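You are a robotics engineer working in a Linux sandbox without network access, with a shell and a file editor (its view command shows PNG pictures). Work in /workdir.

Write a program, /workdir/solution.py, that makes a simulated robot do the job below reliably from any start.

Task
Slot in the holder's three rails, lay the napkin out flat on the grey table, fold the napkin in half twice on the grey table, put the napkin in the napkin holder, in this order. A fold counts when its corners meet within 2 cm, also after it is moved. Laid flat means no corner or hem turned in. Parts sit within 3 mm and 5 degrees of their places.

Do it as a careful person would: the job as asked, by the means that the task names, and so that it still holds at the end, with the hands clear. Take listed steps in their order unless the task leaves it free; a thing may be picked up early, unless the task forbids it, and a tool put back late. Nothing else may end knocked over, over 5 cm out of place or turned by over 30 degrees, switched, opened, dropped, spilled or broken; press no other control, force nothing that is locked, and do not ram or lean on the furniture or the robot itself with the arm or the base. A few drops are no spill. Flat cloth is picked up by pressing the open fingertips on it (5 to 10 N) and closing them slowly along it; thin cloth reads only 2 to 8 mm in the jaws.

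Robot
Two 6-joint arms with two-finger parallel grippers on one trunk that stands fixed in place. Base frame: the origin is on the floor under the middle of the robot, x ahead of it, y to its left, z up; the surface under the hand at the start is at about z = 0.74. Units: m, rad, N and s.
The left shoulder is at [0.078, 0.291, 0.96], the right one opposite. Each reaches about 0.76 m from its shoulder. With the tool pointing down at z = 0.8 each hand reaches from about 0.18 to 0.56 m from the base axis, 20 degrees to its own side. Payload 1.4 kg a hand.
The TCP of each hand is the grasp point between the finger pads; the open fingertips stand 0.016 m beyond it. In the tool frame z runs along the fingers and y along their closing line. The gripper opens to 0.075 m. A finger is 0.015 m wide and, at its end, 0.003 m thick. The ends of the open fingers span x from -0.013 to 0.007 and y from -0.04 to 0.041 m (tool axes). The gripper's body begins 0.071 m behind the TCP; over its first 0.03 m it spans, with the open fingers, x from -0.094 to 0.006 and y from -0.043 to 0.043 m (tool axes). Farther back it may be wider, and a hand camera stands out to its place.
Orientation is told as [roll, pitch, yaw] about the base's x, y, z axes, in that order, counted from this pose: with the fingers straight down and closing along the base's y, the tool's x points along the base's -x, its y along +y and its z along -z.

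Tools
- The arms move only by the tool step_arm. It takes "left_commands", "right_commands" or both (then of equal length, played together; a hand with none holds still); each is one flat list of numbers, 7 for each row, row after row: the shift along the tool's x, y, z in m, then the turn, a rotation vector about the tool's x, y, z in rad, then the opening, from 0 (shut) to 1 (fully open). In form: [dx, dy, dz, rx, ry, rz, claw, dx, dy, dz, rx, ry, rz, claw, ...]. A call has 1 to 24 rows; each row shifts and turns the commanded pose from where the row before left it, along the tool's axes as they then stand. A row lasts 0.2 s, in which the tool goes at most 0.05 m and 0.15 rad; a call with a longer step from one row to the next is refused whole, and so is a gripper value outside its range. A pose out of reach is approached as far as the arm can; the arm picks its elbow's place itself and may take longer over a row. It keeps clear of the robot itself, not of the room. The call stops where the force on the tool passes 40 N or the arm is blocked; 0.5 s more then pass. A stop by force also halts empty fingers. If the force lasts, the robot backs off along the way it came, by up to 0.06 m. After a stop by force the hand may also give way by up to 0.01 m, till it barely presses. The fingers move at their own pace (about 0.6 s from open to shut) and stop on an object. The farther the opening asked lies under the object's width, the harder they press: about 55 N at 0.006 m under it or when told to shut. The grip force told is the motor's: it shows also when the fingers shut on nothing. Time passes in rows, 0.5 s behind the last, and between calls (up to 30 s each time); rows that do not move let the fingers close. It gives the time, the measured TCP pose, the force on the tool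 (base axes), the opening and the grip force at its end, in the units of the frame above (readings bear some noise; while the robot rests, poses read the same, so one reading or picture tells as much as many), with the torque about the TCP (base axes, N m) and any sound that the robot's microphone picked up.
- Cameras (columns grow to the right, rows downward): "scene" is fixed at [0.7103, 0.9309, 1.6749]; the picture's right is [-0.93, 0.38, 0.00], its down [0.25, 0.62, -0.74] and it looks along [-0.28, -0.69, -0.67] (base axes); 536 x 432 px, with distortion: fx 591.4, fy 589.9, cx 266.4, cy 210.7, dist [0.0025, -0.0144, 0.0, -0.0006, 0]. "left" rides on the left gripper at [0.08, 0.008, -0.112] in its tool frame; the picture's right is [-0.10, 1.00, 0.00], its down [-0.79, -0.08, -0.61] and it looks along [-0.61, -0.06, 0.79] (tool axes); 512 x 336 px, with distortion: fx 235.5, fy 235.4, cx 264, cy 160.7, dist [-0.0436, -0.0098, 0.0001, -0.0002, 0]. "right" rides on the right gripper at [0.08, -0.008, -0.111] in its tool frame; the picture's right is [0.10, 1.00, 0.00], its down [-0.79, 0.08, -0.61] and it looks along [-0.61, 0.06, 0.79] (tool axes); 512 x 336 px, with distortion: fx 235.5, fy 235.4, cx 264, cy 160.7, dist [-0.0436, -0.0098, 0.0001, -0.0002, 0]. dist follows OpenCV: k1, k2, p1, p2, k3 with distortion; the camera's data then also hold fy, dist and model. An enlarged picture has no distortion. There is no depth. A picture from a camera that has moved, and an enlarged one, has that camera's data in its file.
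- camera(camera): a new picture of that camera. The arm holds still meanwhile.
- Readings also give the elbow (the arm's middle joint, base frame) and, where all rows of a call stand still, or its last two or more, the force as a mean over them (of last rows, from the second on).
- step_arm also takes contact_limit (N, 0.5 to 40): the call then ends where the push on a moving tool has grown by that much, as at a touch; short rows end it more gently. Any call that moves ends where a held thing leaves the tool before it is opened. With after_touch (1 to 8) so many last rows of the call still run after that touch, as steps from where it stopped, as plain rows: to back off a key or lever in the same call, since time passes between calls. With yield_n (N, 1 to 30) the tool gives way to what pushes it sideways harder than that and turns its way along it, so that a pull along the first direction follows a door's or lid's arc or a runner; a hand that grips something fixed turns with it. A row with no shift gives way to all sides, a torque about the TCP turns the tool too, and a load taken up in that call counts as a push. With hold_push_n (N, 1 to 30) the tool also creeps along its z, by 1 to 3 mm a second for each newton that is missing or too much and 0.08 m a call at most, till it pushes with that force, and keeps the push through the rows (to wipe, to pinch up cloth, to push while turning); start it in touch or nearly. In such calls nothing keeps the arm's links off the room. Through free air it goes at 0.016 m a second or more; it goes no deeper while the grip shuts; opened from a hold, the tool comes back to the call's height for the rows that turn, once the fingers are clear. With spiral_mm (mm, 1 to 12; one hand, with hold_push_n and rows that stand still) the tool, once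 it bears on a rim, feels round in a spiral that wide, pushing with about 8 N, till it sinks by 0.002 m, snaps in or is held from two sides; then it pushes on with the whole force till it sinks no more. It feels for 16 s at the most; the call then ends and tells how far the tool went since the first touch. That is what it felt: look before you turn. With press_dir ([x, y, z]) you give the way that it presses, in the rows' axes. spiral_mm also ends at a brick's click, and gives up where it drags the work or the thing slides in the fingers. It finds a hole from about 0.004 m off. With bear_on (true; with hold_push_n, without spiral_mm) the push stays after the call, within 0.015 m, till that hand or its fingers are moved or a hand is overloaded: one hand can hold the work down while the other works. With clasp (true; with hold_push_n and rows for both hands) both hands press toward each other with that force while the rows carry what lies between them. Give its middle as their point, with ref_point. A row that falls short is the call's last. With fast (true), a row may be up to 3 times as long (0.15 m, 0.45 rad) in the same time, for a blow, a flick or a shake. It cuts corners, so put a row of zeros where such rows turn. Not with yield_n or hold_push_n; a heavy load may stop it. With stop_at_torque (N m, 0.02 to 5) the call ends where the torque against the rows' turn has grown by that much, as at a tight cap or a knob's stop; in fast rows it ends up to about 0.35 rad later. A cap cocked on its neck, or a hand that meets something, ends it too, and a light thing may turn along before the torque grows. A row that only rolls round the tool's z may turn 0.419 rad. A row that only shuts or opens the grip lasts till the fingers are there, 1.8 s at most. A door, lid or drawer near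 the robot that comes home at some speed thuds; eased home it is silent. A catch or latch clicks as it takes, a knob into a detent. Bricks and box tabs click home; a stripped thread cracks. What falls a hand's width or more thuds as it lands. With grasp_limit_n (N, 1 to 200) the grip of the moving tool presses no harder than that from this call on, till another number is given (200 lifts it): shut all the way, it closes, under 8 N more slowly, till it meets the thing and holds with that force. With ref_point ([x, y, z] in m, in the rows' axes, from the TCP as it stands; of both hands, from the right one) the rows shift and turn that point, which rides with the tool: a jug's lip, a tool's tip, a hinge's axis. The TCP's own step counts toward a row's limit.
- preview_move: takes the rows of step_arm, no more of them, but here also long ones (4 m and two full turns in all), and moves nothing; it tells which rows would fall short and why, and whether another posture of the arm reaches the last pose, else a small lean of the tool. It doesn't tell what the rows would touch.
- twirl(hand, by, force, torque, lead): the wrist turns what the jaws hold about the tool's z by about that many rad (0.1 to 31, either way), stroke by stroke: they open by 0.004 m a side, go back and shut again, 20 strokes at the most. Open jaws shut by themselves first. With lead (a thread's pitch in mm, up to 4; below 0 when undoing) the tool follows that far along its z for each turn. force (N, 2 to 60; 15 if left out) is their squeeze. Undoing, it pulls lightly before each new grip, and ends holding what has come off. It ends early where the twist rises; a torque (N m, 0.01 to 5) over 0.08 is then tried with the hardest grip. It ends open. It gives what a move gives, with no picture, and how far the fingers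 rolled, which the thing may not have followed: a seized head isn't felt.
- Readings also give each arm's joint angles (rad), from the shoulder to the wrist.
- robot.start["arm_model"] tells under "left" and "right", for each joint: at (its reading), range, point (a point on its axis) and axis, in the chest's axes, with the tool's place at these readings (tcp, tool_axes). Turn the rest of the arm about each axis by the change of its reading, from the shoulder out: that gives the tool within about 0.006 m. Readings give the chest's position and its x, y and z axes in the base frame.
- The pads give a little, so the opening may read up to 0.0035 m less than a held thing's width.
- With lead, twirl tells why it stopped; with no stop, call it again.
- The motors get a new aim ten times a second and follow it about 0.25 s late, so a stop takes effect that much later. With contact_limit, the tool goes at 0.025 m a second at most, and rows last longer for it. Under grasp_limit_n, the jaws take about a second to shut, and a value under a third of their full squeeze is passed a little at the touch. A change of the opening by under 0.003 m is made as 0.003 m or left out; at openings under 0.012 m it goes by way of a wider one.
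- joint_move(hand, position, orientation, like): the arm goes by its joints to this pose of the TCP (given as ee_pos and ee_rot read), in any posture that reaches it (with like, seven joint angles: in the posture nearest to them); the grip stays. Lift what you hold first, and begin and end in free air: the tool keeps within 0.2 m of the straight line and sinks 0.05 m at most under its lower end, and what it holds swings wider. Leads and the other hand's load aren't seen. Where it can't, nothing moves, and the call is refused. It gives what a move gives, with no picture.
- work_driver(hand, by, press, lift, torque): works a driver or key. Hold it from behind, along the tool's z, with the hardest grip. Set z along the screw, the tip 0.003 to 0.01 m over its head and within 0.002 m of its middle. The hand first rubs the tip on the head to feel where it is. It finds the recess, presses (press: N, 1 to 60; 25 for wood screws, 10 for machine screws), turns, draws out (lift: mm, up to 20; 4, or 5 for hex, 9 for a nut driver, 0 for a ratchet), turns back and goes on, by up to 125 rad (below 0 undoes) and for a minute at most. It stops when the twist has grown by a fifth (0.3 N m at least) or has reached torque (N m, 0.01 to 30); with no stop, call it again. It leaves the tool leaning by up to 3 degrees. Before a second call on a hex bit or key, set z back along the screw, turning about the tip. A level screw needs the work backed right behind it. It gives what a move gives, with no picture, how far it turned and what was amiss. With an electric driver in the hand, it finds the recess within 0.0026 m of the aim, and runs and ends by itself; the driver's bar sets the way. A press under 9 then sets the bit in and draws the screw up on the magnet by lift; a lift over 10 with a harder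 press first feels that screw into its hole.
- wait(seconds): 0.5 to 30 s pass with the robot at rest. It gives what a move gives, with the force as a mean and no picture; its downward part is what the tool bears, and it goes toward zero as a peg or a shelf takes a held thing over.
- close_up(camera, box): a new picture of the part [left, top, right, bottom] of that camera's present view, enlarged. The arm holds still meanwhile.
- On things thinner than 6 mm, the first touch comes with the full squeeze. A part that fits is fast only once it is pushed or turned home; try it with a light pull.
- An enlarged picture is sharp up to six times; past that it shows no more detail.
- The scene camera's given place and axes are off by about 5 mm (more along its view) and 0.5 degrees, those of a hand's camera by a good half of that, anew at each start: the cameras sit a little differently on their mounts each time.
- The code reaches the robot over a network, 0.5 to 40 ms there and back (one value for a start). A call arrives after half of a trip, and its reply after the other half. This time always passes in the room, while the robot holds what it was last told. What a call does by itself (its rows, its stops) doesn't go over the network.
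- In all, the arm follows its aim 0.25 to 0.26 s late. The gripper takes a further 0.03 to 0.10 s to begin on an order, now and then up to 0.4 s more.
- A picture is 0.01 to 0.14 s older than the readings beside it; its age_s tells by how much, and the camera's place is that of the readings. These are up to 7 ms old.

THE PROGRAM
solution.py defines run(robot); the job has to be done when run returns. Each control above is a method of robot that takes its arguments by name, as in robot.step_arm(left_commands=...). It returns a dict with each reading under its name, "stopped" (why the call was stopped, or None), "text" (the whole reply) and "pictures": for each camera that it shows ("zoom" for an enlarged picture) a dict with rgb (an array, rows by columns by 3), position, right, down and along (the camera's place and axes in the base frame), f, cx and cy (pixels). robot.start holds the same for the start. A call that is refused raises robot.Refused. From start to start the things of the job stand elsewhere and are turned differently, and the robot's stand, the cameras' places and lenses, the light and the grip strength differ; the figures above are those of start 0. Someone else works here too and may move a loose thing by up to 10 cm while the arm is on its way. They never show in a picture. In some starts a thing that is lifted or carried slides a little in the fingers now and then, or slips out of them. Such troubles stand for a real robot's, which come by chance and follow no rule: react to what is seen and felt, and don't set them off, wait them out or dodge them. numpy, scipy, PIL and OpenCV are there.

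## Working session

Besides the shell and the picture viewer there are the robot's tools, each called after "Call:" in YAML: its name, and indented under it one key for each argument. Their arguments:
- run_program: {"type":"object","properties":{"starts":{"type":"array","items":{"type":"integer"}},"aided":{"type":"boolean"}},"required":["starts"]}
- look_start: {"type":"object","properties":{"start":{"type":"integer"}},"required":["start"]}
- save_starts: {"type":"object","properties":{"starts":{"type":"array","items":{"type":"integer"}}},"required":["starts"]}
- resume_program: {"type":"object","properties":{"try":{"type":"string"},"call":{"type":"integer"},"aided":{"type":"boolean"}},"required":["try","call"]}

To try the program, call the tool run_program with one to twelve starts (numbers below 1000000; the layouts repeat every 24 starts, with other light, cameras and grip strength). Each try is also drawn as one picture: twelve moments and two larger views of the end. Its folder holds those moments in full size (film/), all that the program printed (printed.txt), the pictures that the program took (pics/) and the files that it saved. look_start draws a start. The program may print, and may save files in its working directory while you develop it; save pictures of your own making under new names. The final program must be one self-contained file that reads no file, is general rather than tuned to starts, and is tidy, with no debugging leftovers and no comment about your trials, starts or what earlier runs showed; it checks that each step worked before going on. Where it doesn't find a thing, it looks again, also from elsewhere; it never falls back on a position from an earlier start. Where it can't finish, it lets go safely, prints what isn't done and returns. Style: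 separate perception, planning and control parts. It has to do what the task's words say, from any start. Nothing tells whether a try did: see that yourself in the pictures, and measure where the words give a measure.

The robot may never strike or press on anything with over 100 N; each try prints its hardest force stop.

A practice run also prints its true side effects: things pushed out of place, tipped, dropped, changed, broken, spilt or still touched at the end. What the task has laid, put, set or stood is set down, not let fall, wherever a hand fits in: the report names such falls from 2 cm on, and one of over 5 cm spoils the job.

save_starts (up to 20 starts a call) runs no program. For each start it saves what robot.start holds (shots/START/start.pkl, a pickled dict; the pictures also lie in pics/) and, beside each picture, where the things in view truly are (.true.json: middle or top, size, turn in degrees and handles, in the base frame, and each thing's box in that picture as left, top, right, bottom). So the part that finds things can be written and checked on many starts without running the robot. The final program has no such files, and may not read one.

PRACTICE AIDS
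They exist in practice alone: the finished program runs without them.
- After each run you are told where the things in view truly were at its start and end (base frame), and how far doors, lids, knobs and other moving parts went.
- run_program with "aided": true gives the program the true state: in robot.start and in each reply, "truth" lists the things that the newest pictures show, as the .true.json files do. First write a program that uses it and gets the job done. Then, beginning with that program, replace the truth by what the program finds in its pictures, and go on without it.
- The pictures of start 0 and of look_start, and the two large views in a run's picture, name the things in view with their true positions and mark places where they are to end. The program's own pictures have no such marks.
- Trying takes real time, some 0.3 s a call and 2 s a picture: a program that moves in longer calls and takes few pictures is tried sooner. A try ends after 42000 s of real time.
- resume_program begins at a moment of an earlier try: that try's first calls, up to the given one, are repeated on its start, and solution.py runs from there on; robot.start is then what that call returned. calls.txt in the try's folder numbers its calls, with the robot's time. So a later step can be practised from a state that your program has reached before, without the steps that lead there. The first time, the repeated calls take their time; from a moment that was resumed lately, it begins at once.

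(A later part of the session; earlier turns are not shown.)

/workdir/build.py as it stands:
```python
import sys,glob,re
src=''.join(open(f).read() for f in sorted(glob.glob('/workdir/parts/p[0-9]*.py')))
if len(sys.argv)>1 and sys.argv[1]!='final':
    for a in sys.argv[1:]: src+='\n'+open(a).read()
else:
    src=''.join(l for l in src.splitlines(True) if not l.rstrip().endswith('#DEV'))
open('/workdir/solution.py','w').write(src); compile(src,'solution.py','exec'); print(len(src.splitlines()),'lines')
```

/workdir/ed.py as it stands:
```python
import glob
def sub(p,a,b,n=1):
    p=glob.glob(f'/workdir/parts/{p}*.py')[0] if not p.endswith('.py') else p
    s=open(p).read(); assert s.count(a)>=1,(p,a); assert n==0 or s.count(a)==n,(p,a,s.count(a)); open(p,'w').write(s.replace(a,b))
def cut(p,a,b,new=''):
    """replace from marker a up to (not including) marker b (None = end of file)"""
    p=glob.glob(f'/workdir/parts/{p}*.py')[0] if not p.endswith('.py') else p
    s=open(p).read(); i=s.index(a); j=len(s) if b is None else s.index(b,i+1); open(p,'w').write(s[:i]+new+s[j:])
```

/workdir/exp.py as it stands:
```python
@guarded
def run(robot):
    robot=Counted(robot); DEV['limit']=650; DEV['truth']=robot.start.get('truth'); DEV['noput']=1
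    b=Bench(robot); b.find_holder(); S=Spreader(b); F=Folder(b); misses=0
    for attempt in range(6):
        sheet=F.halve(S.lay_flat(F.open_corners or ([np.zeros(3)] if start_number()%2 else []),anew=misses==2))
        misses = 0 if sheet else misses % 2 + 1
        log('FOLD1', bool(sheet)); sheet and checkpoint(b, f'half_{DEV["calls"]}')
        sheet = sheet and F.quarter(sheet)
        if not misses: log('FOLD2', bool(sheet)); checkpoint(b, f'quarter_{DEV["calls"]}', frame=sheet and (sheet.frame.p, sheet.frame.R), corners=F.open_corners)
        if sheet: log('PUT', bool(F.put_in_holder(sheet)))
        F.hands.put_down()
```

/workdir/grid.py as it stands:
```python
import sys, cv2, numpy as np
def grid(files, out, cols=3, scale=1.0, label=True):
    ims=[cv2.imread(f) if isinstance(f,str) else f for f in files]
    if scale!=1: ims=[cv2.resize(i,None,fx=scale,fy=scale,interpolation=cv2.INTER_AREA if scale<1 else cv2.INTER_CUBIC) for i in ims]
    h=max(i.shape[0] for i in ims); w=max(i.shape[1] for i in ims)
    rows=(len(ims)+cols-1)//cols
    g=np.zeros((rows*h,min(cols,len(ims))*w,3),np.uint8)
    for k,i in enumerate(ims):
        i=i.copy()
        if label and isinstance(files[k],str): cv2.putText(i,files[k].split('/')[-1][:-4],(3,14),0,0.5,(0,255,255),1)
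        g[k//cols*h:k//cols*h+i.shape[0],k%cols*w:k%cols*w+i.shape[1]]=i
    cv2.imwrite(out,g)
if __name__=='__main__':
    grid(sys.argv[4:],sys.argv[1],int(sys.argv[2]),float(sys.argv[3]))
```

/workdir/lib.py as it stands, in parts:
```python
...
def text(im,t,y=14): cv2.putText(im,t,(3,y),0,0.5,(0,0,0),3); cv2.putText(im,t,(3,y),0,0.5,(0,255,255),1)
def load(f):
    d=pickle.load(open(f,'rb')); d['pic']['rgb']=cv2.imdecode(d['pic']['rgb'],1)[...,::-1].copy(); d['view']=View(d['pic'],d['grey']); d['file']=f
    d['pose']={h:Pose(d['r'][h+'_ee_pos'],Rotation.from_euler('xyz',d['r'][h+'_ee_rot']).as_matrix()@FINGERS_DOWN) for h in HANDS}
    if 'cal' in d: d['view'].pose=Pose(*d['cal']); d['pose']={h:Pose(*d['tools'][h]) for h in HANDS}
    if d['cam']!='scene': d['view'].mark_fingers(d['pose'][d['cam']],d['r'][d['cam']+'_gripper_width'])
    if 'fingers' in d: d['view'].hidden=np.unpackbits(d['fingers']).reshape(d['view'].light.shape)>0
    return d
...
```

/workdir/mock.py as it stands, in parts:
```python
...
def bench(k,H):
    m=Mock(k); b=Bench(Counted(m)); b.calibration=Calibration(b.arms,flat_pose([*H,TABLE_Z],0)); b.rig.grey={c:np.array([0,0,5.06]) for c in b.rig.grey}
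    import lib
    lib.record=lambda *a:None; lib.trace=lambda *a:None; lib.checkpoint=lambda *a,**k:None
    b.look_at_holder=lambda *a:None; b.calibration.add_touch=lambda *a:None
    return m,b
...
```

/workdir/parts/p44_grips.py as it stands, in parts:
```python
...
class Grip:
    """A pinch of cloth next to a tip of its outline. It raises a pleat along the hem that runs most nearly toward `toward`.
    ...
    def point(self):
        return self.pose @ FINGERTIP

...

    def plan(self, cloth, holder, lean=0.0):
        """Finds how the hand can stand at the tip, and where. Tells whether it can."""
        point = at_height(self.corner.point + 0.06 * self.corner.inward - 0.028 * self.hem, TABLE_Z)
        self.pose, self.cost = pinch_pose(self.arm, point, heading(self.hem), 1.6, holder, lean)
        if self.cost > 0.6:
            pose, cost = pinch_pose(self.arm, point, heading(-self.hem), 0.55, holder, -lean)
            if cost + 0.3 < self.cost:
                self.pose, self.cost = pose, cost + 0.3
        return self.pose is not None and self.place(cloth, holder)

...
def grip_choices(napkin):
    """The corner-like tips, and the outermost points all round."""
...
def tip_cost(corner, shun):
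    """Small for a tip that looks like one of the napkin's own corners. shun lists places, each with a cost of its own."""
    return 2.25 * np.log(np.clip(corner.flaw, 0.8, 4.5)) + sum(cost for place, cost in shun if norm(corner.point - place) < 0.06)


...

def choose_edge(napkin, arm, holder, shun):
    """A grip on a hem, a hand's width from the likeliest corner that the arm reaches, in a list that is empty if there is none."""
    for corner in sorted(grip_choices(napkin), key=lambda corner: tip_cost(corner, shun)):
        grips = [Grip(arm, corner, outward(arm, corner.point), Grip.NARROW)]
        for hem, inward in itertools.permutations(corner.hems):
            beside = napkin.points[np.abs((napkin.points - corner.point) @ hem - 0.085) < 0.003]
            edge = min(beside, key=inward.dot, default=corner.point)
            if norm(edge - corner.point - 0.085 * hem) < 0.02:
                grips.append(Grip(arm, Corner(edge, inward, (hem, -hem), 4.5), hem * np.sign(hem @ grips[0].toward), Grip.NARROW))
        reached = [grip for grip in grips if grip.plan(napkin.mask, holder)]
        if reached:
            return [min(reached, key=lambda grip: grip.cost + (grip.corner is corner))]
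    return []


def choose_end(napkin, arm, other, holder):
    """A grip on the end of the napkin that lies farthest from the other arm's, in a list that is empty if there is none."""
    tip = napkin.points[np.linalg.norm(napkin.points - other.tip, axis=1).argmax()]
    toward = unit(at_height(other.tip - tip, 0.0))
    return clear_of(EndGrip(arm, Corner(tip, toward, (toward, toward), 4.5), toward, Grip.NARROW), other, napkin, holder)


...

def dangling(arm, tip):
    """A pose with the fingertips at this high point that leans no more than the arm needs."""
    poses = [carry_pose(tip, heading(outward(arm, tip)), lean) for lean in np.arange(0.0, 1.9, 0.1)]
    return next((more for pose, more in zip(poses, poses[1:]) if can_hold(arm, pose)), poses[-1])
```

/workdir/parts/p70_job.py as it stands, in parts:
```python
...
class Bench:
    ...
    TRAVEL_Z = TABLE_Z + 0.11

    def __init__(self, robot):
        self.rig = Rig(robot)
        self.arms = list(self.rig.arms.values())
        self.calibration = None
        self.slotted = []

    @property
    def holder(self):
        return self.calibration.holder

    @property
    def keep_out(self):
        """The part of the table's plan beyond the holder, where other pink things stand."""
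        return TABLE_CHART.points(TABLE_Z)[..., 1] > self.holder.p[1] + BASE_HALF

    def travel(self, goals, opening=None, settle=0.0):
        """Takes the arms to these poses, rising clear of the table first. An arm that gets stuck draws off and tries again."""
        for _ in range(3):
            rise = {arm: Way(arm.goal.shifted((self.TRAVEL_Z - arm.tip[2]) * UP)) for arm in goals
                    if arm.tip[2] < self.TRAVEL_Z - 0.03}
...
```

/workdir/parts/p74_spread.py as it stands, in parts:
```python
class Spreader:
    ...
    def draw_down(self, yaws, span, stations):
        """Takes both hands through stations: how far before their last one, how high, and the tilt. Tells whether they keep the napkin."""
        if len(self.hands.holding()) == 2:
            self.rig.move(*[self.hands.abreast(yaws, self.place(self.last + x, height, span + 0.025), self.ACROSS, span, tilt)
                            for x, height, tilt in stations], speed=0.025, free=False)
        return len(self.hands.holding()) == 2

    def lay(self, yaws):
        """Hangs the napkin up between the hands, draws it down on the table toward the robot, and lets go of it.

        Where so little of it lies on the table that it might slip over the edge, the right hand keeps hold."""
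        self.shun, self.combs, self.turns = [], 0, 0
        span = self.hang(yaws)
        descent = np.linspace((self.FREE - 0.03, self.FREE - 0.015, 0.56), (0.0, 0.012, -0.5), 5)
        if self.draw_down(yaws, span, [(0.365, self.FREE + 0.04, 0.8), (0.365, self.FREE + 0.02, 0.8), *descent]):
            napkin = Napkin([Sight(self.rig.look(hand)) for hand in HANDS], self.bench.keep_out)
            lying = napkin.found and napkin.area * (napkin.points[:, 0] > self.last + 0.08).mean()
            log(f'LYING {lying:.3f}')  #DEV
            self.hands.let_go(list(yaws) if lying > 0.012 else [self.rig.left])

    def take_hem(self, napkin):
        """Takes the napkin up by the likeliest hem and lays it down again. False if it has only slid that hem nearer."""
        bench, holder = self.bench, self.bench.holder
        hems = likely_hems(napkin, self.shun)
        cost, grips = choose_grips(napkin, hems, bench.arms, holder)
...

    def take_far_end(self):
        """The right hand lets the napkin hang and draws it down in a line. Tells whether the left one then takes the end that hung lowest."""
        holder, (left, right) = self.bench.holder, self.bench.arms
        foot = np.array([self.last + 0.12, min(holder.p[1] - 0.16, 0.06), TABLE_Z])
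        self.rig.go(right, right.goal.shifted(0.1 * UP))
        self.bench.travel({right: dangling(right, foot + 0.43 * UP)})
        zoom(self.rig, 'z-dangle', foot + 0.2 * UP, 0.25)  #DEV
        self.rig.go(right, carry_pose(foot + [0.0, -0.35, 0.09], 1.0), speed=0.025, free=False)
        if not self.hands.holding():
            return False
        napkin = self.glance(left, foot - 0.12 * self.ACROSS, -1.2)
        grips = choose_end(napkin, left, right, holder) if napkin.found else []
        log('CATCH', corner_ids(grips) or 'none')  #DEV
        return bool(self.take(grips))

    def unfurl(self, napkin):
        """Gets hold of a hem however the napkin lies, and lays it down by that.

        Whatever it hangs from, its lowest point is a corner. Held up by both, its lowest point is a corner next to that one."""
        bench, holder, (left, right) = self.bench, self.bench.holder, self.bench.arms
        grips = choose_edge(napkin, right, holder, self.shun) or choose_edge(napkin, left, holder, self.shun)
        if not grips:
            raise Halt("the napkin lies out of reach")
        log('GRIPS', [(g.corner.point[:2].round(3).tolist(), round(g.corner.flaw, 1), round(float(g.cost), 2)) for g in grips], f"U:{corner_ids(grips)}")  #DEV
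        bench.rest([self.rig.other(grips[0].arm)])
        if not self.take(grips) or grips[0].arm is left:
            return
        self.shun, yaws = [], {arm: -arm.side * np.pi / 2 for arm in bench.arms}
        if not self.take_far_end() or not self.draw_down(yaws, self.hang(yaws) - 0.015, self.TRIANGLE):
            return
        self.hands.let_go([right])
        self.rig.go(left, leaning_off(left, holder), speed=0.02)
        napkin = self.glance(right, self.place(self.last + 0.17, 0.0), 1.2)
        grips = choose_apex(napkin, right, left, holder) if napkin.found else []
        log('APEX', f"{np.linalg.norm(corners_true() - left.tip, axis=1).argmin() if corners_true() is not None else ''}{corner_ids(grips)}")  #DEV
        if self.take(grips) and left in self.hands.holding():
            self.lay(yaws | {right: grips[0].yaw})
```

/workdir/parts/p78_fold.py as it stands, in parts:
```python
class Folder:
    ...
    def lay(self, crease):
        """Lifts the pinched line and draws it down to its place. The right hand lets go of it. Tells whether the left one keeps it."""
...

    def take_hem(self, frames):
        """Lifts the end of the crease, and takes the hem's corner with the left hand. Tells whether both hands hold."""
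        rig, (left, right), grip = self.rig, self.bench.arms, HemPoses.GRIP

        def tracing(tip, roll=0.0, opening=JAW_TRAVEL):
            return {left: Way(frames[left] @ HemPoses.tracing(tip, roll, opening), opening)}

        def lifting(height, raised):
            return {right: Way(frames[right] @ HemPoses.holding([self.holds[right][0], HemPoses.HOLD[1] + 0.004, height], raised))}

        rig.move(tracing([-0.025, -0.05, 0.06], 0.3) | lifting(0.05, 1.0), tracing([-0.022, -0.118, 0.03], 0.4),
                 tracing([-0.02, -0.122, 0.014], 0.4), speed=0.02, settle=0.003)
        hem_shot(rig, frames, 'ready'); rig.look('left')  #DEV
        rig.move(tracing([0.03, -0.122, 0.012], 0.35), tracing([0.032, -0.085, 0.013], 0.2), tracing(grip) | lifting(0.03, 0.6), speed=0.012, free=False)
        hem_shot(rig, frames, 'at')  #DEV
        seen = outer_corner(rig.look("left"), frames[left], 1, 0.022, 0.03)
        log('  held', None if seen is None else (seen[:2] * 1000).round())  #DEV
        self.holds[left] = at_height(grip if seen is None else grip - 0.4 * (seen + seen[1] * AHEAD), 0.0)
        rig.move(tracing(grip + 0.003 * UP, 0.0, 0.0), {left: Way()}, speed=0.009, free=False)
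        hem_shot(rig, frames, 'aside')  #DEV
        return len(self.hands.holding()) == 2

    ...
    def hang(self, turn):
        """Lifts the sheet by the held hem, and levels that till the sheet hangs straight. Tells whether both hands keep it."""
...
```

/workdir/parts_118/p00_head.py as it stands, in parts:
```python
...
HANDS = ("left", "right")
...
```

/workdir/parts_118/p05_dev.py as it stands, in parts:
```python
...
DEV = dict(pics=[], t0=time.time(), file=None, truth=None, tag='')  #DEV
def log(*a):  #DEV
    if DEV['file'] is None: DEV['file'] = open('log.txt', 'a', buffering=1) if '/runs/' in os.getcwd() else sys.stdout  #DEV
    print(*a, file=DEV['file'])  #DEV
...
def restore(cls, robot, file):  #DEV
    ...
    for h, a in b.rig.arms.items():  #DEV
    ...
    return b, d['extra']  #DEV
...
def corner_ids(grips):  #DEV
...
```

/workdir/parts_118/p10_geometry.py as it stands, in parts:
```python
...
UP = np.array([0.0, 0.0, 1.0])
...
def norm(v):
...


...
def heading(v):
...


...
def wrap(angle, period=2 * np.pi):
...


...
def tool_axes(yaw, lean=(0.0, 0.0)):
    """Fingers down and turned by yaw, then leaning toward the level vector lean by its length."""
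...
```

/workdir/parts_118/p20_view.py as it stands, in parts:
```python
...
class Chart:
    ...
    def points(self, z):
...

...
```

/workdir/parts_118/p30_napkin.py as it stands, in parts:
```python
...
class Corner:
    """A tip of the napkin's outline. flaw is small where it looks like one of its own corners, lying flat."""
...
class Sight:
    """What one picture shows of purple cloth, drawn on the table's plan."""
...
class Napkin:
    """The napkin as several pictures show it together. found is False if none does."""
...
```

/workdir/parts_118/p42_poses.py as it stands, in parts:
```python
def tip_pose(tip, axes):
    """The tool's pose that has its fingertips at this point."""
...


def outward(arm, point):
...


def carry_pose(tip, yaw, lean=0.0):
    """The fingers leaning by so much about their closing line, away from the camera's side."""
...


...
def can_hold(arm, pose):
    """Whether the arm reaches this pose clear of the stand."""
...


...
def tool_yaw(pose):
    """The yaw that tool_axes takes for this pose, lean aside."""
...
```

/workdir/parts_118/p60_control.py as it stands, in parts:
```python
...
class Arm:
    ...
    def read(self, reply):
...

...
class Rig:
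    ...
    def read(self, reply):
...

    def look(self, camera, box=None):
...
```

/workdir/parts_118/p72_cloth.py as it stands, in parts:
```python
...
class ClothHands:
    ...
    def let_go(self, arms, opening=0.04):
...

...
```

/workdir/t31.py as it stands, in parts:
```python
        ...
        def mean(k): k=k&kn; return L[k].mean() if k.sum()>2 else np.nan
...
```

View /workdir/view/a.png

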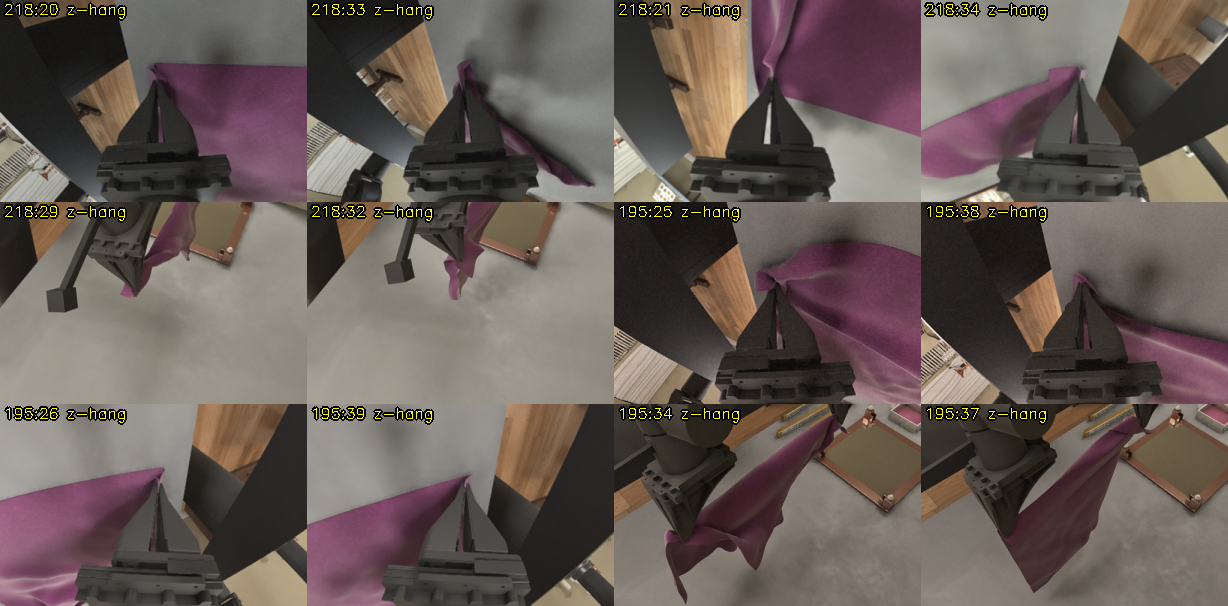

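```bash
cd /workdir && cat > e.py <<'EOF'
from ed import *
cut('p74','    def lay(self, yaws)','    def take_hem','''    def lay(self, yaws):
        """Hangs the napkin up between the hands, draws it down on the table toward the robot, and lets go of it.

        A bunch, of which little trails on the table, might slip over the edge: that is set down well before it."""
        self.shun, self.combs, self.turns = [], 0, 0
        span = self.hang(yaws)
        descent = np.linspace((self.FREE - 0.03, self.FREE - 0.015, 0.56), (0.0, 0.012, -0.5), 5)
        if not self.draw_down(yaws, span, [(0.365, self.FREE + 0.04, 0.8), (0.365, self.FREE + 0.02, 0.8), *descent[:3]]):
            return
        DEV['tag'] = 'trail'  #DEV
        napkin = Napkin([Sight(self.rig.look(hand)) for hand in HANDS], self.bench.keep_out)
        trailing = napkin.found and napkin.area * (napkin.points[:, 0] > self.last + 0.2).mean()
        log(f'LYING {trailing:.3f}')  #DEV
        if self.draw_down(yaws, span, descent[3:] if trailing > 0.008 else [(0.11, 0.015, 0.0)]):
            self.hands.let_go(list(yaws))

''')
EOF
python e.py && sed -i "s/DEV\['limit'\]=650/DEV['limit']=800/" exp.py && python build.py expc.py exp.py
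```

```text
3237 lines
```

Call:
run_program:
  starts: [195,197,218]
  aided: true

```text
start 195: the program ran to its end; ended at 433 s after 283 calls; force stops 0; side effects: napkin is still touched; picture: runs/120_start195/film.png
truly, at the start (base frame, m): rhinestone rail middle [0.255, 0.262, 0.752], turned -94.0 degrees; rhinestone rail middle [0.207, 0.322, 0.752], turned 90.0 degrees; rhinestone rail middle [0.297, 0.345, 0.752], turned 89.0 degrees; napkin middle [0.425, -0.049, 0.754], its own corners [[0.468, -0.017, 0.741], [0.518, -0.084, 0.741], [0.451, -0.183, 0.741], [0.314, 0.034, 0.741]], 36% lying open; grey table top [0.545, 0.03, 0.74], turned -90.0 degrees; napkin holder top [0.49, 0.305, 0.748], turned -90.0 degrees; napkin holder middle [0.49, 0.305, 0.766], turned -90.0 degrees; little drawer middle [0.449, 0.515, 0.755], turned -90.0 degrees; little drawer middle [0.294, 0.555, 0.755], turned -90.0 degrees; chest top middle [0.455, 0.658, 0.755], turned -90.0 degrees; little drawer middle [0.294, 0.68, 0.755], turned -90.0 degrees
truly, at the end (base frame, m): rhinestone rail middle [0.255, 0.262, 0.752], turned -94.0 degrees; rhinestone rail middle [0.207, 0.322, 0.752], turned 90.0 degrees; rhinestone rail middle [0.297, 0.345, 0.752], turned 89.0 degrees; napkin middle [0.381, -0.175, 0.763], its own corners [[0.361, -0.05, 0.741], [0.355, -0.08, 0.741], [0.315, -0.33, 0.794], [0.353, -0.159, 0.741]], 38% lying open; grey table top [0.545, 0.03, 0.74], turned -90.0 degrees; napkin holder top [0.49, 0.305, 0.748], turned -90.0 degrees; red tape gun middle [0.399, -0.476, 0.769], turned 10.0 degrees; napkin holder middle [0.49, 0.305, 0.766], turned -90.0 degrees
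truly, parts that move: brown carton left bottom flap turns from 90 (shut) to 0 (open) degrees: 0 at the start, 0 to 0 on the way, 0 at the end; brown carton left wall turns from 90 (shut) to 0 (open) degrees: 2 at the start, 2 to 2 on the way, 2 at the end; brown carton front bottom flap turns from 90 (shut) to 0 (open) degrees: 0 at the start, 0 to 0 on the way, 0 at the end; brown carton left top flap turns from 90 (shut) to 0 (open) degrees: 0 at the start, 0 to 0 on the way, 0 at the end

start 197: the program ran to its end; ended at 407 s after 257 calls; force stops 0; side effects: napkin is still touched; picture: runs/120_start197/film.png
truly, at the start (base frame, m): rhinestone rail middle [0.275, 0.223, 0.752], turned -90.0 degrees; rhinestone rail middle [0.333, 0.14, 0.752], turned -84.0 degrees; rhinestone rail middle [0.389, 0.204, 0.752], turned -89.0 degrees; napkin middle [0.512, -0.21, 0.759], its own corners [[0.538, -0.168, 0.741], [0.608, -0.231, 0.743], [0.516, -0.357, 0.741], [0.448, -0.176, 0.741]], 30% lying open; grey table top [0.595, -0.07, 0.74], turned -90.0 degrees; napkin holder top [0.54, 0.205, 0.748], turned -90.0 degrees; napkin holder middle [0.54, 0.205, 0.766], turned -90.0 degrees; little drawer middle [0.344, 0.455, 0.755], turned -90.0 degrees; little drawer middle [0.499, 0.415, 0.755], turned -90.0 degrees; little drawer middle [0.344, 0.58, 0.755], turned -90.0 degrees
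truly, at the end (base frame, m): rhinestone rail middle [0.275, 0.223, 0.752], turned -90.0 degrees; rhinestone rail middle [0.333, 0.14, 0.752], turned -84.0 degrees; rhinestone rail middle [0.389, 0.204, 0.752], turned -89.0 degrees; napkin middle [0.575, -0.15, 1.013], its own corners [[0.589, -0.146, 0.923], [0.568, 0.007, 1.095], [0.571, -0.208, 0.875], [0.578, -0.197, 1.035]], 20% lying open; grey table top [0.595, -0.07, 0.74], turned -90.0 degrees; napkin holder top [0.54, 0.205, 0.748], turned -90.0 degrees; napkin holder middle [0.54, 0.205, 0.766], turned -90.0 degrees; red tape gun middle [0.449, -0.576, 0.769], turned 10.0 degrees
truly, parts that move: brown carton left bottom flap turns from 90 (shut) to 0 (open) degrees: 0 at the start, 0 to 0 on the way, 0 at the end; brown carton left wall turns from 90 (shut) to 0 (open) degrees: 2 at the start, 2 to 2 on the way, 2 at the end; brown carton front bottom flap turns from 90 (shut) to 0 (open) degrees: 0 at the start, 0 to 0 on the way, 0 at the end

start 218: the program ran to its end; ended at 433 s after 295 calls; force stops 0; side effects: none; picture: runs/120_start218/film.png
truly, at the start (base frame, m): rhinestone rail middle [0.294, 0.263, 0.752], turned -86.0 degrees; rhinestone rail middle [0.34, 0.225, 0.752], turned -86.0 degrees; rhinestone rail middle [0.379, 0.228, 0.752], turned -91.0 degrees; napkin middle [0.462, -0.142, 0.756], its own corners [[0.494, -0.1, 0.741], [0.538, -0.132, 0.757], [0.489, -0.286, 0.741], [0.357, -0.078, 0.741]], 32% lying open; grey table top [0.595, -0.07, 0.74], turned -90.0 degrees; napkin holder top [0.54, 0.205, 0.748], turned -90.0 degrees; napkin holder middle [0.54, 0.205, 0.766], turned -90.0 degrees; little drawer middle [0.344, 0.455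, 0.755], turned -90.0 degrees; little drawer middle [0.499, 0.415, 0.755], turned -90.0 degrees; little drawer middle [0.344, 0.58, 0.755], turned -90.0 degrees; chest top middle [0.505, 0.558, 0.755], turned -90.0 degrees
truly, at the end (base frame, m): rhinestone rail middle [0.294, 0.263, 0.752], turned -86.0 degrees; rhinestone rail middle [0.34, 0.225, 0.752], turned -86.0 degrees; rhinestone rail middle [0.379, 0.228, 0.752], turned -91.0 degrees; napkin middle [0.363, -0.112, 0.747], its own corners [[0.534, -0.25, 0.741], [0.451, 0.002, 0.742], [0.25, 0.003, 0.741], [0.326, -0.261, 0.744]], 58% lying open; grey table top [0.595, -0.07, 0.74], turned -90.0 degrees; napkin holder top [0.54, 0.205, 0.748], turned -90.0 degrees; napkin holder middle [0.54, 0.205, 0.766], turned -90.0 degrees; little drawer middle [0.344, 0.455, 0.755], turned -90.0 degrees; little drawer middle [0.499, 0.415, 0.755], turned -90.0 degrees
truly, parts that move: brown carton left wall turns from 90 (shut) to 0 (open) degrees: 2 at the start, 2 to 2 on the way, 2 at the end; brown carton left bottom flap turns from 90 (shut) to 0 (open) degrees: 0 at the start, 0 to 0 on the way, 0 at the end; brown carton front bottom flap turns from 90 (shut) to 0 (open) degrees: 0 at the start, 0 to 0 on the way, 0 at the end
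```

```bash
cd /workdir && python st.py '120*'; grep -h "LYING\|FELT\|held \|MEND\|Error" runs/120*/log.txt | grep -v TEXT
```

```text
195:  >.36 | U:b c3 a30 >.79 | COMB >.99 | FLAT@377 pinchLR FOLD1 True m5 >.26 | FOLD2 True SLIDE >.26 | SLIDE >.26 | >.26 | t5/7 t6/7 PUT True >.26 | U:- c- watchdog [799]
197:  >.3 | U:- c0 a03 >.32 | U:d c0 a0d >.23 | U:- c1 a10 >.56 | U:- c1 watchdog [794]
218:  >.32 | T*:32 >.79 | COMB >.98 | FLAT@181 pinchLR FOLD1 True m5 >.26 | FOLD2 True SLIDE >.26 | SLIDE >.26 | >.26 | t5/11 t11/11 PUT True >.26 | U:- cc a23 watchdog [799]
LYING 0.030
  FELT 4.3
  held [ 3. 11.]
MEND 5 [0. 0.] [[-7.0, 3.0], [-6.0, 3.0]]
LYING 0.003
LYING 0.000
LYING 0.016
LYING 0.020
  FELT 1.4
  held [11.  9.]
MEND 5 [0. 0.] [[-9.0, 3.0], [-8.0, 4.0]]
LYING 0.010
```

```bash
cd /workdir && cat > uv.py <<'EOF'
# python uv.py globs [slice]: one row per unfurl: glance-left, hang1, glance-right, hang2, trail
from lib import *
import re
ims=[]; os.system('rm -f view/a.png'); rows=[]
for run in sum([sorted(glob.glob('runs/'+g)) for g in sys.argv[1].split(',')],[]):
    T=open(run+'/log.txt').read()
    for part in T.split('z-dangle\n')[1:]:
        part=part.split('AREA')[0]+' '+(part.split('AREA')+['?    '])[1][:5]
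        L=re.findall(r'  pic (\d+) (\w+) (\S+)',part)
        pick=[m for m in L if m[2] in('glance-left','z-hang','glance-right')][:4]+[m for m in L if m[2]=='z-check'][:1]
        row=[]
        for n,c,t in pick:
            d=pickle.load(open(f'{run}/rec/{int(n):03d}.pkl','rb')); im=cv2.imdecode(d['pic']['rgb'],1)
            if c!='scene': im=im[:290,60:450]
            im=cv2.resize(im,(250,186),interpolation=cv2.INTER_AREA); text(im,f"{run.split('start')[-1]}:{n} {t}"+(' '+part[-5:] if t=='z-check' else '')); row.append(im)
        if row: rows.append(row+[row[0]*0]*(5-len(row))); print(run[5:],re.findall(r'(?:LYING|APEX|CATCH|HANG span) \S+',part),part[-5:])
rows=eval('rows[%s]'%(sys.argv[2] if len(sys.argv)>2 else ':'))
grid(sum(rows,[]),'view/a.png',5)
EOF
python uv.py '120*' '[0,2,3,4,6]' 2>/dev/null; sed -i "s/^rows=eval.*/k=sys.argv[2] if len(sys.argv)>2 else ':'; rows=[rows[i] for i in eval(k)] if k[0]=='[' else eval('rows[%s]'%k)/" uv.py; python uv.py '120*' '[0,2,3,4,6]' >/dev/null
```

```text
120_start195 ['CATCH 3', 'HANG span 0.338', 'APEX 30', 'HANG span 0.291', 'LYING 0.030']  0.83
120_start195 ['CATCH -'] ?    
120_start197 ['CATCH 0', 'HANG span 0.365', 'APEX 03', 'HANG span 0.277', 'LYING 0.003']  0.29
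120_start197 ['CATCH 0', 'HANG span 0.263', 'APEX 0d', 'HANG span 0.305', 'LYING 0.000']  0.21
120_start197 ['CATCH 1', 'HANG span 0.318', 'APEX 10', 'HANG span 0.293', 'LYING 0.016']  0.57
120_start197 ['CATCH 1'] ?    
120_start218 ['CATCH c', 'HANG span 0.330', 'APEX 23', 'HANG span 0.279', 'LYING 0.010'] ?    
```

View /workdir/view/a.png

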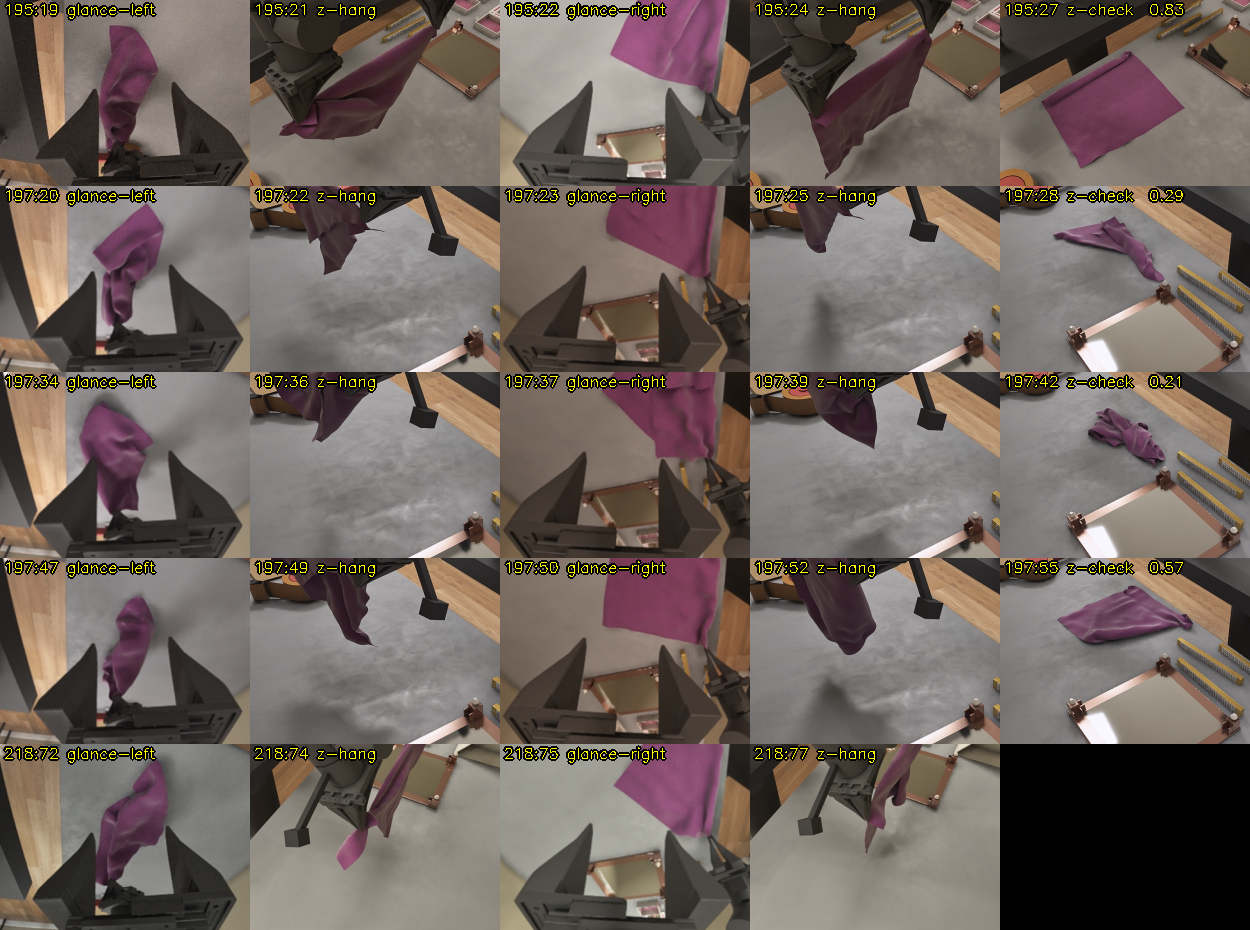

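```bash
cd /workdir && cat > ua.py <<'EOF'
# corners (relative to the left hand's corner) at each unfurl stage
import sys,glob,re,pickle,ast,numpy as np
for run in sum([sorted(glob.glob('runs/'+g)) for g in sys.argv[1].split(',')],[]):
    T=open(run+'/log.txt').read()
    for part in T.split('z-dangle\n')[1:]:
        area=(part.split('AREA')+['?    '])[1][:5]; part=part.split('AREA')[0]
        L=[m for m in re.findall(r'  pic (\d+) (\w+) (\S+)',part) if m[2]=='glance-right' or m[2]=='z-hang' and m[1]=='scene']
        if len(L)<3: continue
        print(run[5:],L[0][0],' '.join(re.findall(r'(?:LYING|APEX|CATCH|span) \S+',part)),'w',re.findall(r"widths \{'\w+': ([\d.]+)",part),area)
        for n,c,t in L:
            d=pickle.load(open(f'{run}/rec/{int(n):03d}.pkl','rb')); C=[np.array(x['own_corners']) for x in d['truth'] if x['name']=='napkin']
            if not C: continue
            tips={h:p+R@[0,0,.016] for h,(p,R) in d['tools'].items()}
            print('    ',t[:8].ljust(8),((C[0]-tips['left'])*100).round().astype(int).tolist(),((tips['right']-tips['left'])*100).round() if t=='z-hang' else '')
EOF
python ua.py '119*,120*'
```

```text
119_start195 21 CATCH a span 0.306 APEX 01 span 0.233 LYING 0.008 w ['0.0019', '0.0019']  0.38
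     z-hang   [[-1, 4, -6], [0, -11, -19], [3, -23, -5], [0, -24, -18]] [  0. -32.  -1.]
     glance-r [[-2, -1, 3], [20, -7, -2], [6, -19, -2], [18, -21, -2]] 
     z-hang   [[-4, 0, -4], [3, -23, -3], [1, -26, -27], [1, -2, -29]] [  0. -24.  -1.]
119_start195 34 CATCH 3 span 0.314 APEX 32 span 0.285 LYING 0.004 w ['0.0019', '0.0019']  0.37
     z-hang   [[8, -25, -10], [4, -36, -12], [-2, -12, -24], [2, 1, -2]] [  0. -32.  -1.]
     glance-r [[14, -22, -2], [10, -27, -2], [24, -9, -2], [3, 1, -2]] 
     z-hang   [[-2, -12, -21], [1, -26, -27], [3, -29, -3], [2, 2, -1]] [  1. -29.  -0.]
119_start197 22 CATCH 0 span 0.302 APEX 03 span 0.213 LYING 0.004 w ['0.0028', '0.0016']  0.34
     z-hang   [[0, 2, -2], [3, -19, -16], [-1, -37, -5], [1, -11, -17]] [ -0. -31.   0.]
     glance-r [[-1, 2, -2], [17, -18, -3], [3, -32, -1], [16, -9, -2]] 
     z-hang   [[0, 2, -2], [-2, -27, -2], [-2, -14, -30], [2, -10, -18]] [  1. -22.   0.]
119_start218 29 CATCH c span 0.320 APEX 21 span 0.218 LYING 0.006 w ['0.0025', '0.0018']  0.29
     z-hang   [[-2, -33, -2], [3, -11, -17], [-1, -3, -1], [2, -13, -12]] [ -0. -33.  -0.]
     glance-r [[-4, -26, -3], [21, -6, -3], [2, -3, -1], [15, -10, -2]] 
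     z-hang   [[-3, -14, -26], [3, -22, -3], [-1, -3, -2], [0, -21, 1]] [  0. -23.  -1.]
120_start195 21 CATCH 3 span 0.338 APEX 30 span 0.291 LYING 0.030 w ['0.0015', '0.0021']  0.83
     z-hang   [[3, -19, -22], [3, -33, 0], [2, -30, -12], [1, 0, -2]] [  0. -35.  -1.]
     glance-r [[22, -14, -2], [5, -29, -2], [11, -28, -2], [1, 0, -2]] 
     z-hang   [[4, -29, -2], [3, -33, -26], [0, -2, -30], [2, 0, -2]] [  1. -30.  -0.]
120_start197 22 CATCH 0 span 0.365 APEX 03 span 0.277 LYING 0.003 w ['0.0018', '0.002']  0.29
     z-hang   [[-2, 2, -2], [1, -24, -16], [0, -44, -7], [2, -20, -21]] [ -0. -37.  -1.]
     glance-r [[-3, 2, -1], [15, -20, -2], [4, -37, -1], [20, -17, 0]] 
     z-hang   [[-2, 2, -2], [-1, -28, 1], [-3, -34, -25], [3, -27, 1]] [ -0. -29.   0.]
120_start197 36 CATCH 0 span 0.263 APEX 0d span 0.305 LYING 0.000 w ['0.002', '0.0016']  0.21
     z-hang   [[-1, 1, 0], [5, -2, -7], [5, -25, 0], [1, -21, -20]] [  0. -27.  -0.]
     glance-r [[-1, 1, 0], [11, 0, -2], [1, -15, -2], [19, -20, -2]] 
     z-hang   [[-1, 1, 0], [2, -13, -2], [-7, -16, -22], [1, -31, 1]] [  0. -31.  -1.]
120_start197 49 CATCH 1 span 0.318 APEX 10 span 0.293 LYING 0.016 w ['0.0018', '0.0016']  0.57
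     z-hang   [[-6, -12, -22], [-1, 0, 1], [0, -27, -14], [3, -36, -13]] [  0. -33.  -1.]
     glance-r [[24, -11, -2], [0, 0, 1], [12, -24, -2], [10, -30, -2]] 
     z-hang   [[2, -30, -1], [-1, 0, 1], [0, -17, -18], [-2, -29, -26]] [  0. -30.   0.]
120_start218 74 CATCH c span 0.330 APEX 23 span 0.279 LYING 0.010 w ['0.0035', '0.0018'] ?    
     z-hang   [[1, -40, -5], [-1, -12, -17], [0, -2, 1], [3, -22, -19]] [  0. -34.  -1.]
     glance-r [[-1, -37, -1], [8, -12, -2], [1, -1, 1], [20, -17, -2]] 
     z-hang   [[-1, -23, -27], [3, -8, -18], [0, -2, 1], [3, -29, -2]] [ -0. -29.  -0.]
```

```bash
cd /workdir && cat > e.py <<'EOF'
from ed import *
cut('p44','def dangling',None,'''def dangling(arm, tip, yaw):
    """A pose with the fingertips at this high point that leans no more than the arm needs."""
    poses = [tip_pose(tip, tool_axes(yaw, lean * outward(arm, tip))) for lean in np.arange(0.0, 1.9, 0.1)]
    return next((more for pose, more in zip(poses, poses[1:]) if can_hold(arm, pose)), poses[-1])
''')
cut('p44','def choose_edge','def choose_end','''def choose_edge(napkin, arm, holder, shun):
    """A grip on a hem, toward the likeliest corner that the arm reaches and a hand's width from it. The list is empty if there is none."""
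    for corner in sorted(grip_choices(napkin), key=lambda corner: tip_cost(corner, shun)):
        grips = [Grip(arm, corner, outward(arm, corner.point), Grip.NARROW)]
        for (hem, inward), way in itertools.product(itertools.permutations(corner.hems), (0.11, 0.075)):
            beside = napkin.points[np.abs((napkin.points - corner.point) @ hem - way) < 0.003]
            edge = min(beside, key=inward.dot, default=corner.point)
            if norm(edge - corner.point - way * hem) < 0.02:
                grips.append(Grip(arm, Corner(edge, inward, (hem, -hem), 4.5), -hem, Grip.NARROW))
        reached = [grip for grip in grips if grip.plan(napkin.mask, holder)]
        if reached:
            return [min(reached, key=lambda grip: grip.cost + 0.4 * abs(grip.yaw_ahead) - 15 * norm(grip.corner.point - corner.point))]
    return []


''')
sub('p44','''    def plan(self, cloth, holder, lean=0.0):''','''    @property
    def yaw_ahead(self):
        """The hand's yaw, within the wrist's reach, at which the hem runs most nearly away from the robot."""
        return np.clip(0.6 + wrap(tool_yaw(self.pose) - heading(self.hem) - 0.6), -0.7, 1.9)

    def plan(self, cloth, holder, lean=0.0):''')
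sub('p74','def take_far_end(self):','def take_far_end(self, yaw):')
sub('p74','dangling(right, foot + 0.43 * UP)','dangling(right, foot + 0.42 * UP, yaw)')
sub('p74','carry_pose(foot + [0.0, -0.35, 0.09], 1.0)','carry_pose(foot + [0.0, -0.35, 0.09], yaw)')
sub('p74','''        Whatever it hangs from, its lowest point is a corner. Held up by both, its lowest point is a corner next to that one."""''',
'''        Whatever it hangs from, its lowest point is a corner. Held up by both, its lowest point is a corner next to that one.
        That lands on top, and so comes up untwisted, if the corner by the first grip points away from the robot."""''')
sub('p74','''        self.shun, yaws = [], {arm: -arm.side * np.pi / 2 for arm in bench.arms}
        if not self.take_far_end() or''','''        self.shun, yaws = [], {left: -np.pi / 2, right: grips[0].yaw_ahead}
        if not self.take_far_end(yaws[right]) or''')
sub('p74','''f"U:{corner_ids(grips)}")''','''f"U:{grips[0].yaw_ahead:.1f}")''')
EOF
python e.py && sed -i "s/DEV\['limit'\]=800/DEV['limit']=2000/" exp.py && python build.py expc.py exp.py; python - <<'EOF'
from lib import *
d=load('runs/120_start195/rec/015.pkl'); print(d['tag'])
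EOF
grep -n "survey0" runs/120_start195/log.txt; ls runs/120_start195/*.pkl | head -3
```

```text
3243 lines
survey0
67:  pic 15 left survey0
68:  pic 16 right survey0
472:  pic 74 left survey0
473:  pic 75 right survey0
runs/120_start195/ck_flat_132.pkl
runs/120_start195/ck_half_168.pkl
runs/120_start195/ck_quarter_228.pkl
```

```bash
cd /workdir && cat > t87.py <<'EOF'
from lib import *
import re
class R: start=None; Refused=Exception
for run in sorted(glob.glob('runs/'+sys.argv[1])):
    T=open(run+'/log.txt').read()
    for part in T.split('CHECKPOINT round_')[:-1][:3]:
        ids=re.findall(r'pic (\d+) \w+ survey',part); b,_=restore(Bench,R,glob.glob(run+'/ck_round*')[0])
        D=[load(f'{run}/rec/{int(i):03d}.pkl') for i in ids]; n=Napkin([Sight(d['view']) for d in D],b.keep_out); t=time.time()
        g=choose_edge(n,b.rig.right,b.holder,[])[0]; C=np.array([x for x in D[-1]['truth'] if x['name']=='napkin'][0]['own_corners'])
        print(run[5:],round(n.area/.109,2),g.corner.point[:2],round(g.cost,2),round(g.yaw_ahead,2),[((c-g.corner.point)@g.hem*1000).round() for c in C if abs(np.cross(c-g.corner.point,g.hem)[2])<.025],round(time.time()-t,1))
EOF
python t87.py '118*' 2>&1 | tail -22
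```

```text
118_start192 0.33 [ 0.354 -0.002] 0.0 -0.0 [np.float64(-7.0), np.float64(108.0)] 0.1
  cal chi 0.0 err [0. 0. 0.]
  cal chi 0.0 err [0. 0. 0.]
118_start192 0.4 [ 0.532 -0.086] 0.0 -0.0 [np.float64(76.0)] 0.1
  cal chi 0.0 err [0. 0. 0.]
  cal chi 0.0 err [0. 0. 0.]
118_start193 0.32 [ 0.34  -0.154] 0.0 -0.0 [np.float64(116.0)] 0.1
  cal chi 0.0 err [0. 0. 0.]
  cal chi 0.0 err [0. 0. 0.]
118_start193 0.43 [ 0.428 -0.154] 0.0 -0.0 [np.float64(103.0)] 0.1
  cal chi 0.0 err [0. 0. 0.]
  cal chi 0.0 err [0. 0. 0.]
118_start193 0.34 [ 0.372 -0.166] 0.0 -0.0 [np.float64(77.0)] 0.1
  cal chi 0.0 err [0. 0. 0.]
  cal chi 0.0 err [0. 0. 0.]
118_start194 0.32 [ 0.382 -0.262] 0.0 -0.0 [np.float64(109.0)] 0.1
  cal chi 0.0 err [0. 0. 0.]
  cal chi 0.0 err [0. 0. 0.]
118_start194 0.89 [ 0.532 -0.188] 0.0 -0.0 [np.float64(-231.0), np.float64(96.0)] 0.1
  cal chi 0.0 err [0. 0. 0.]
  cal chi 0.0 err [0. 0. 0.]
118_start194 0.27 [ 0.444 -0.242] 0.0 -0.0 [] 0.1
```

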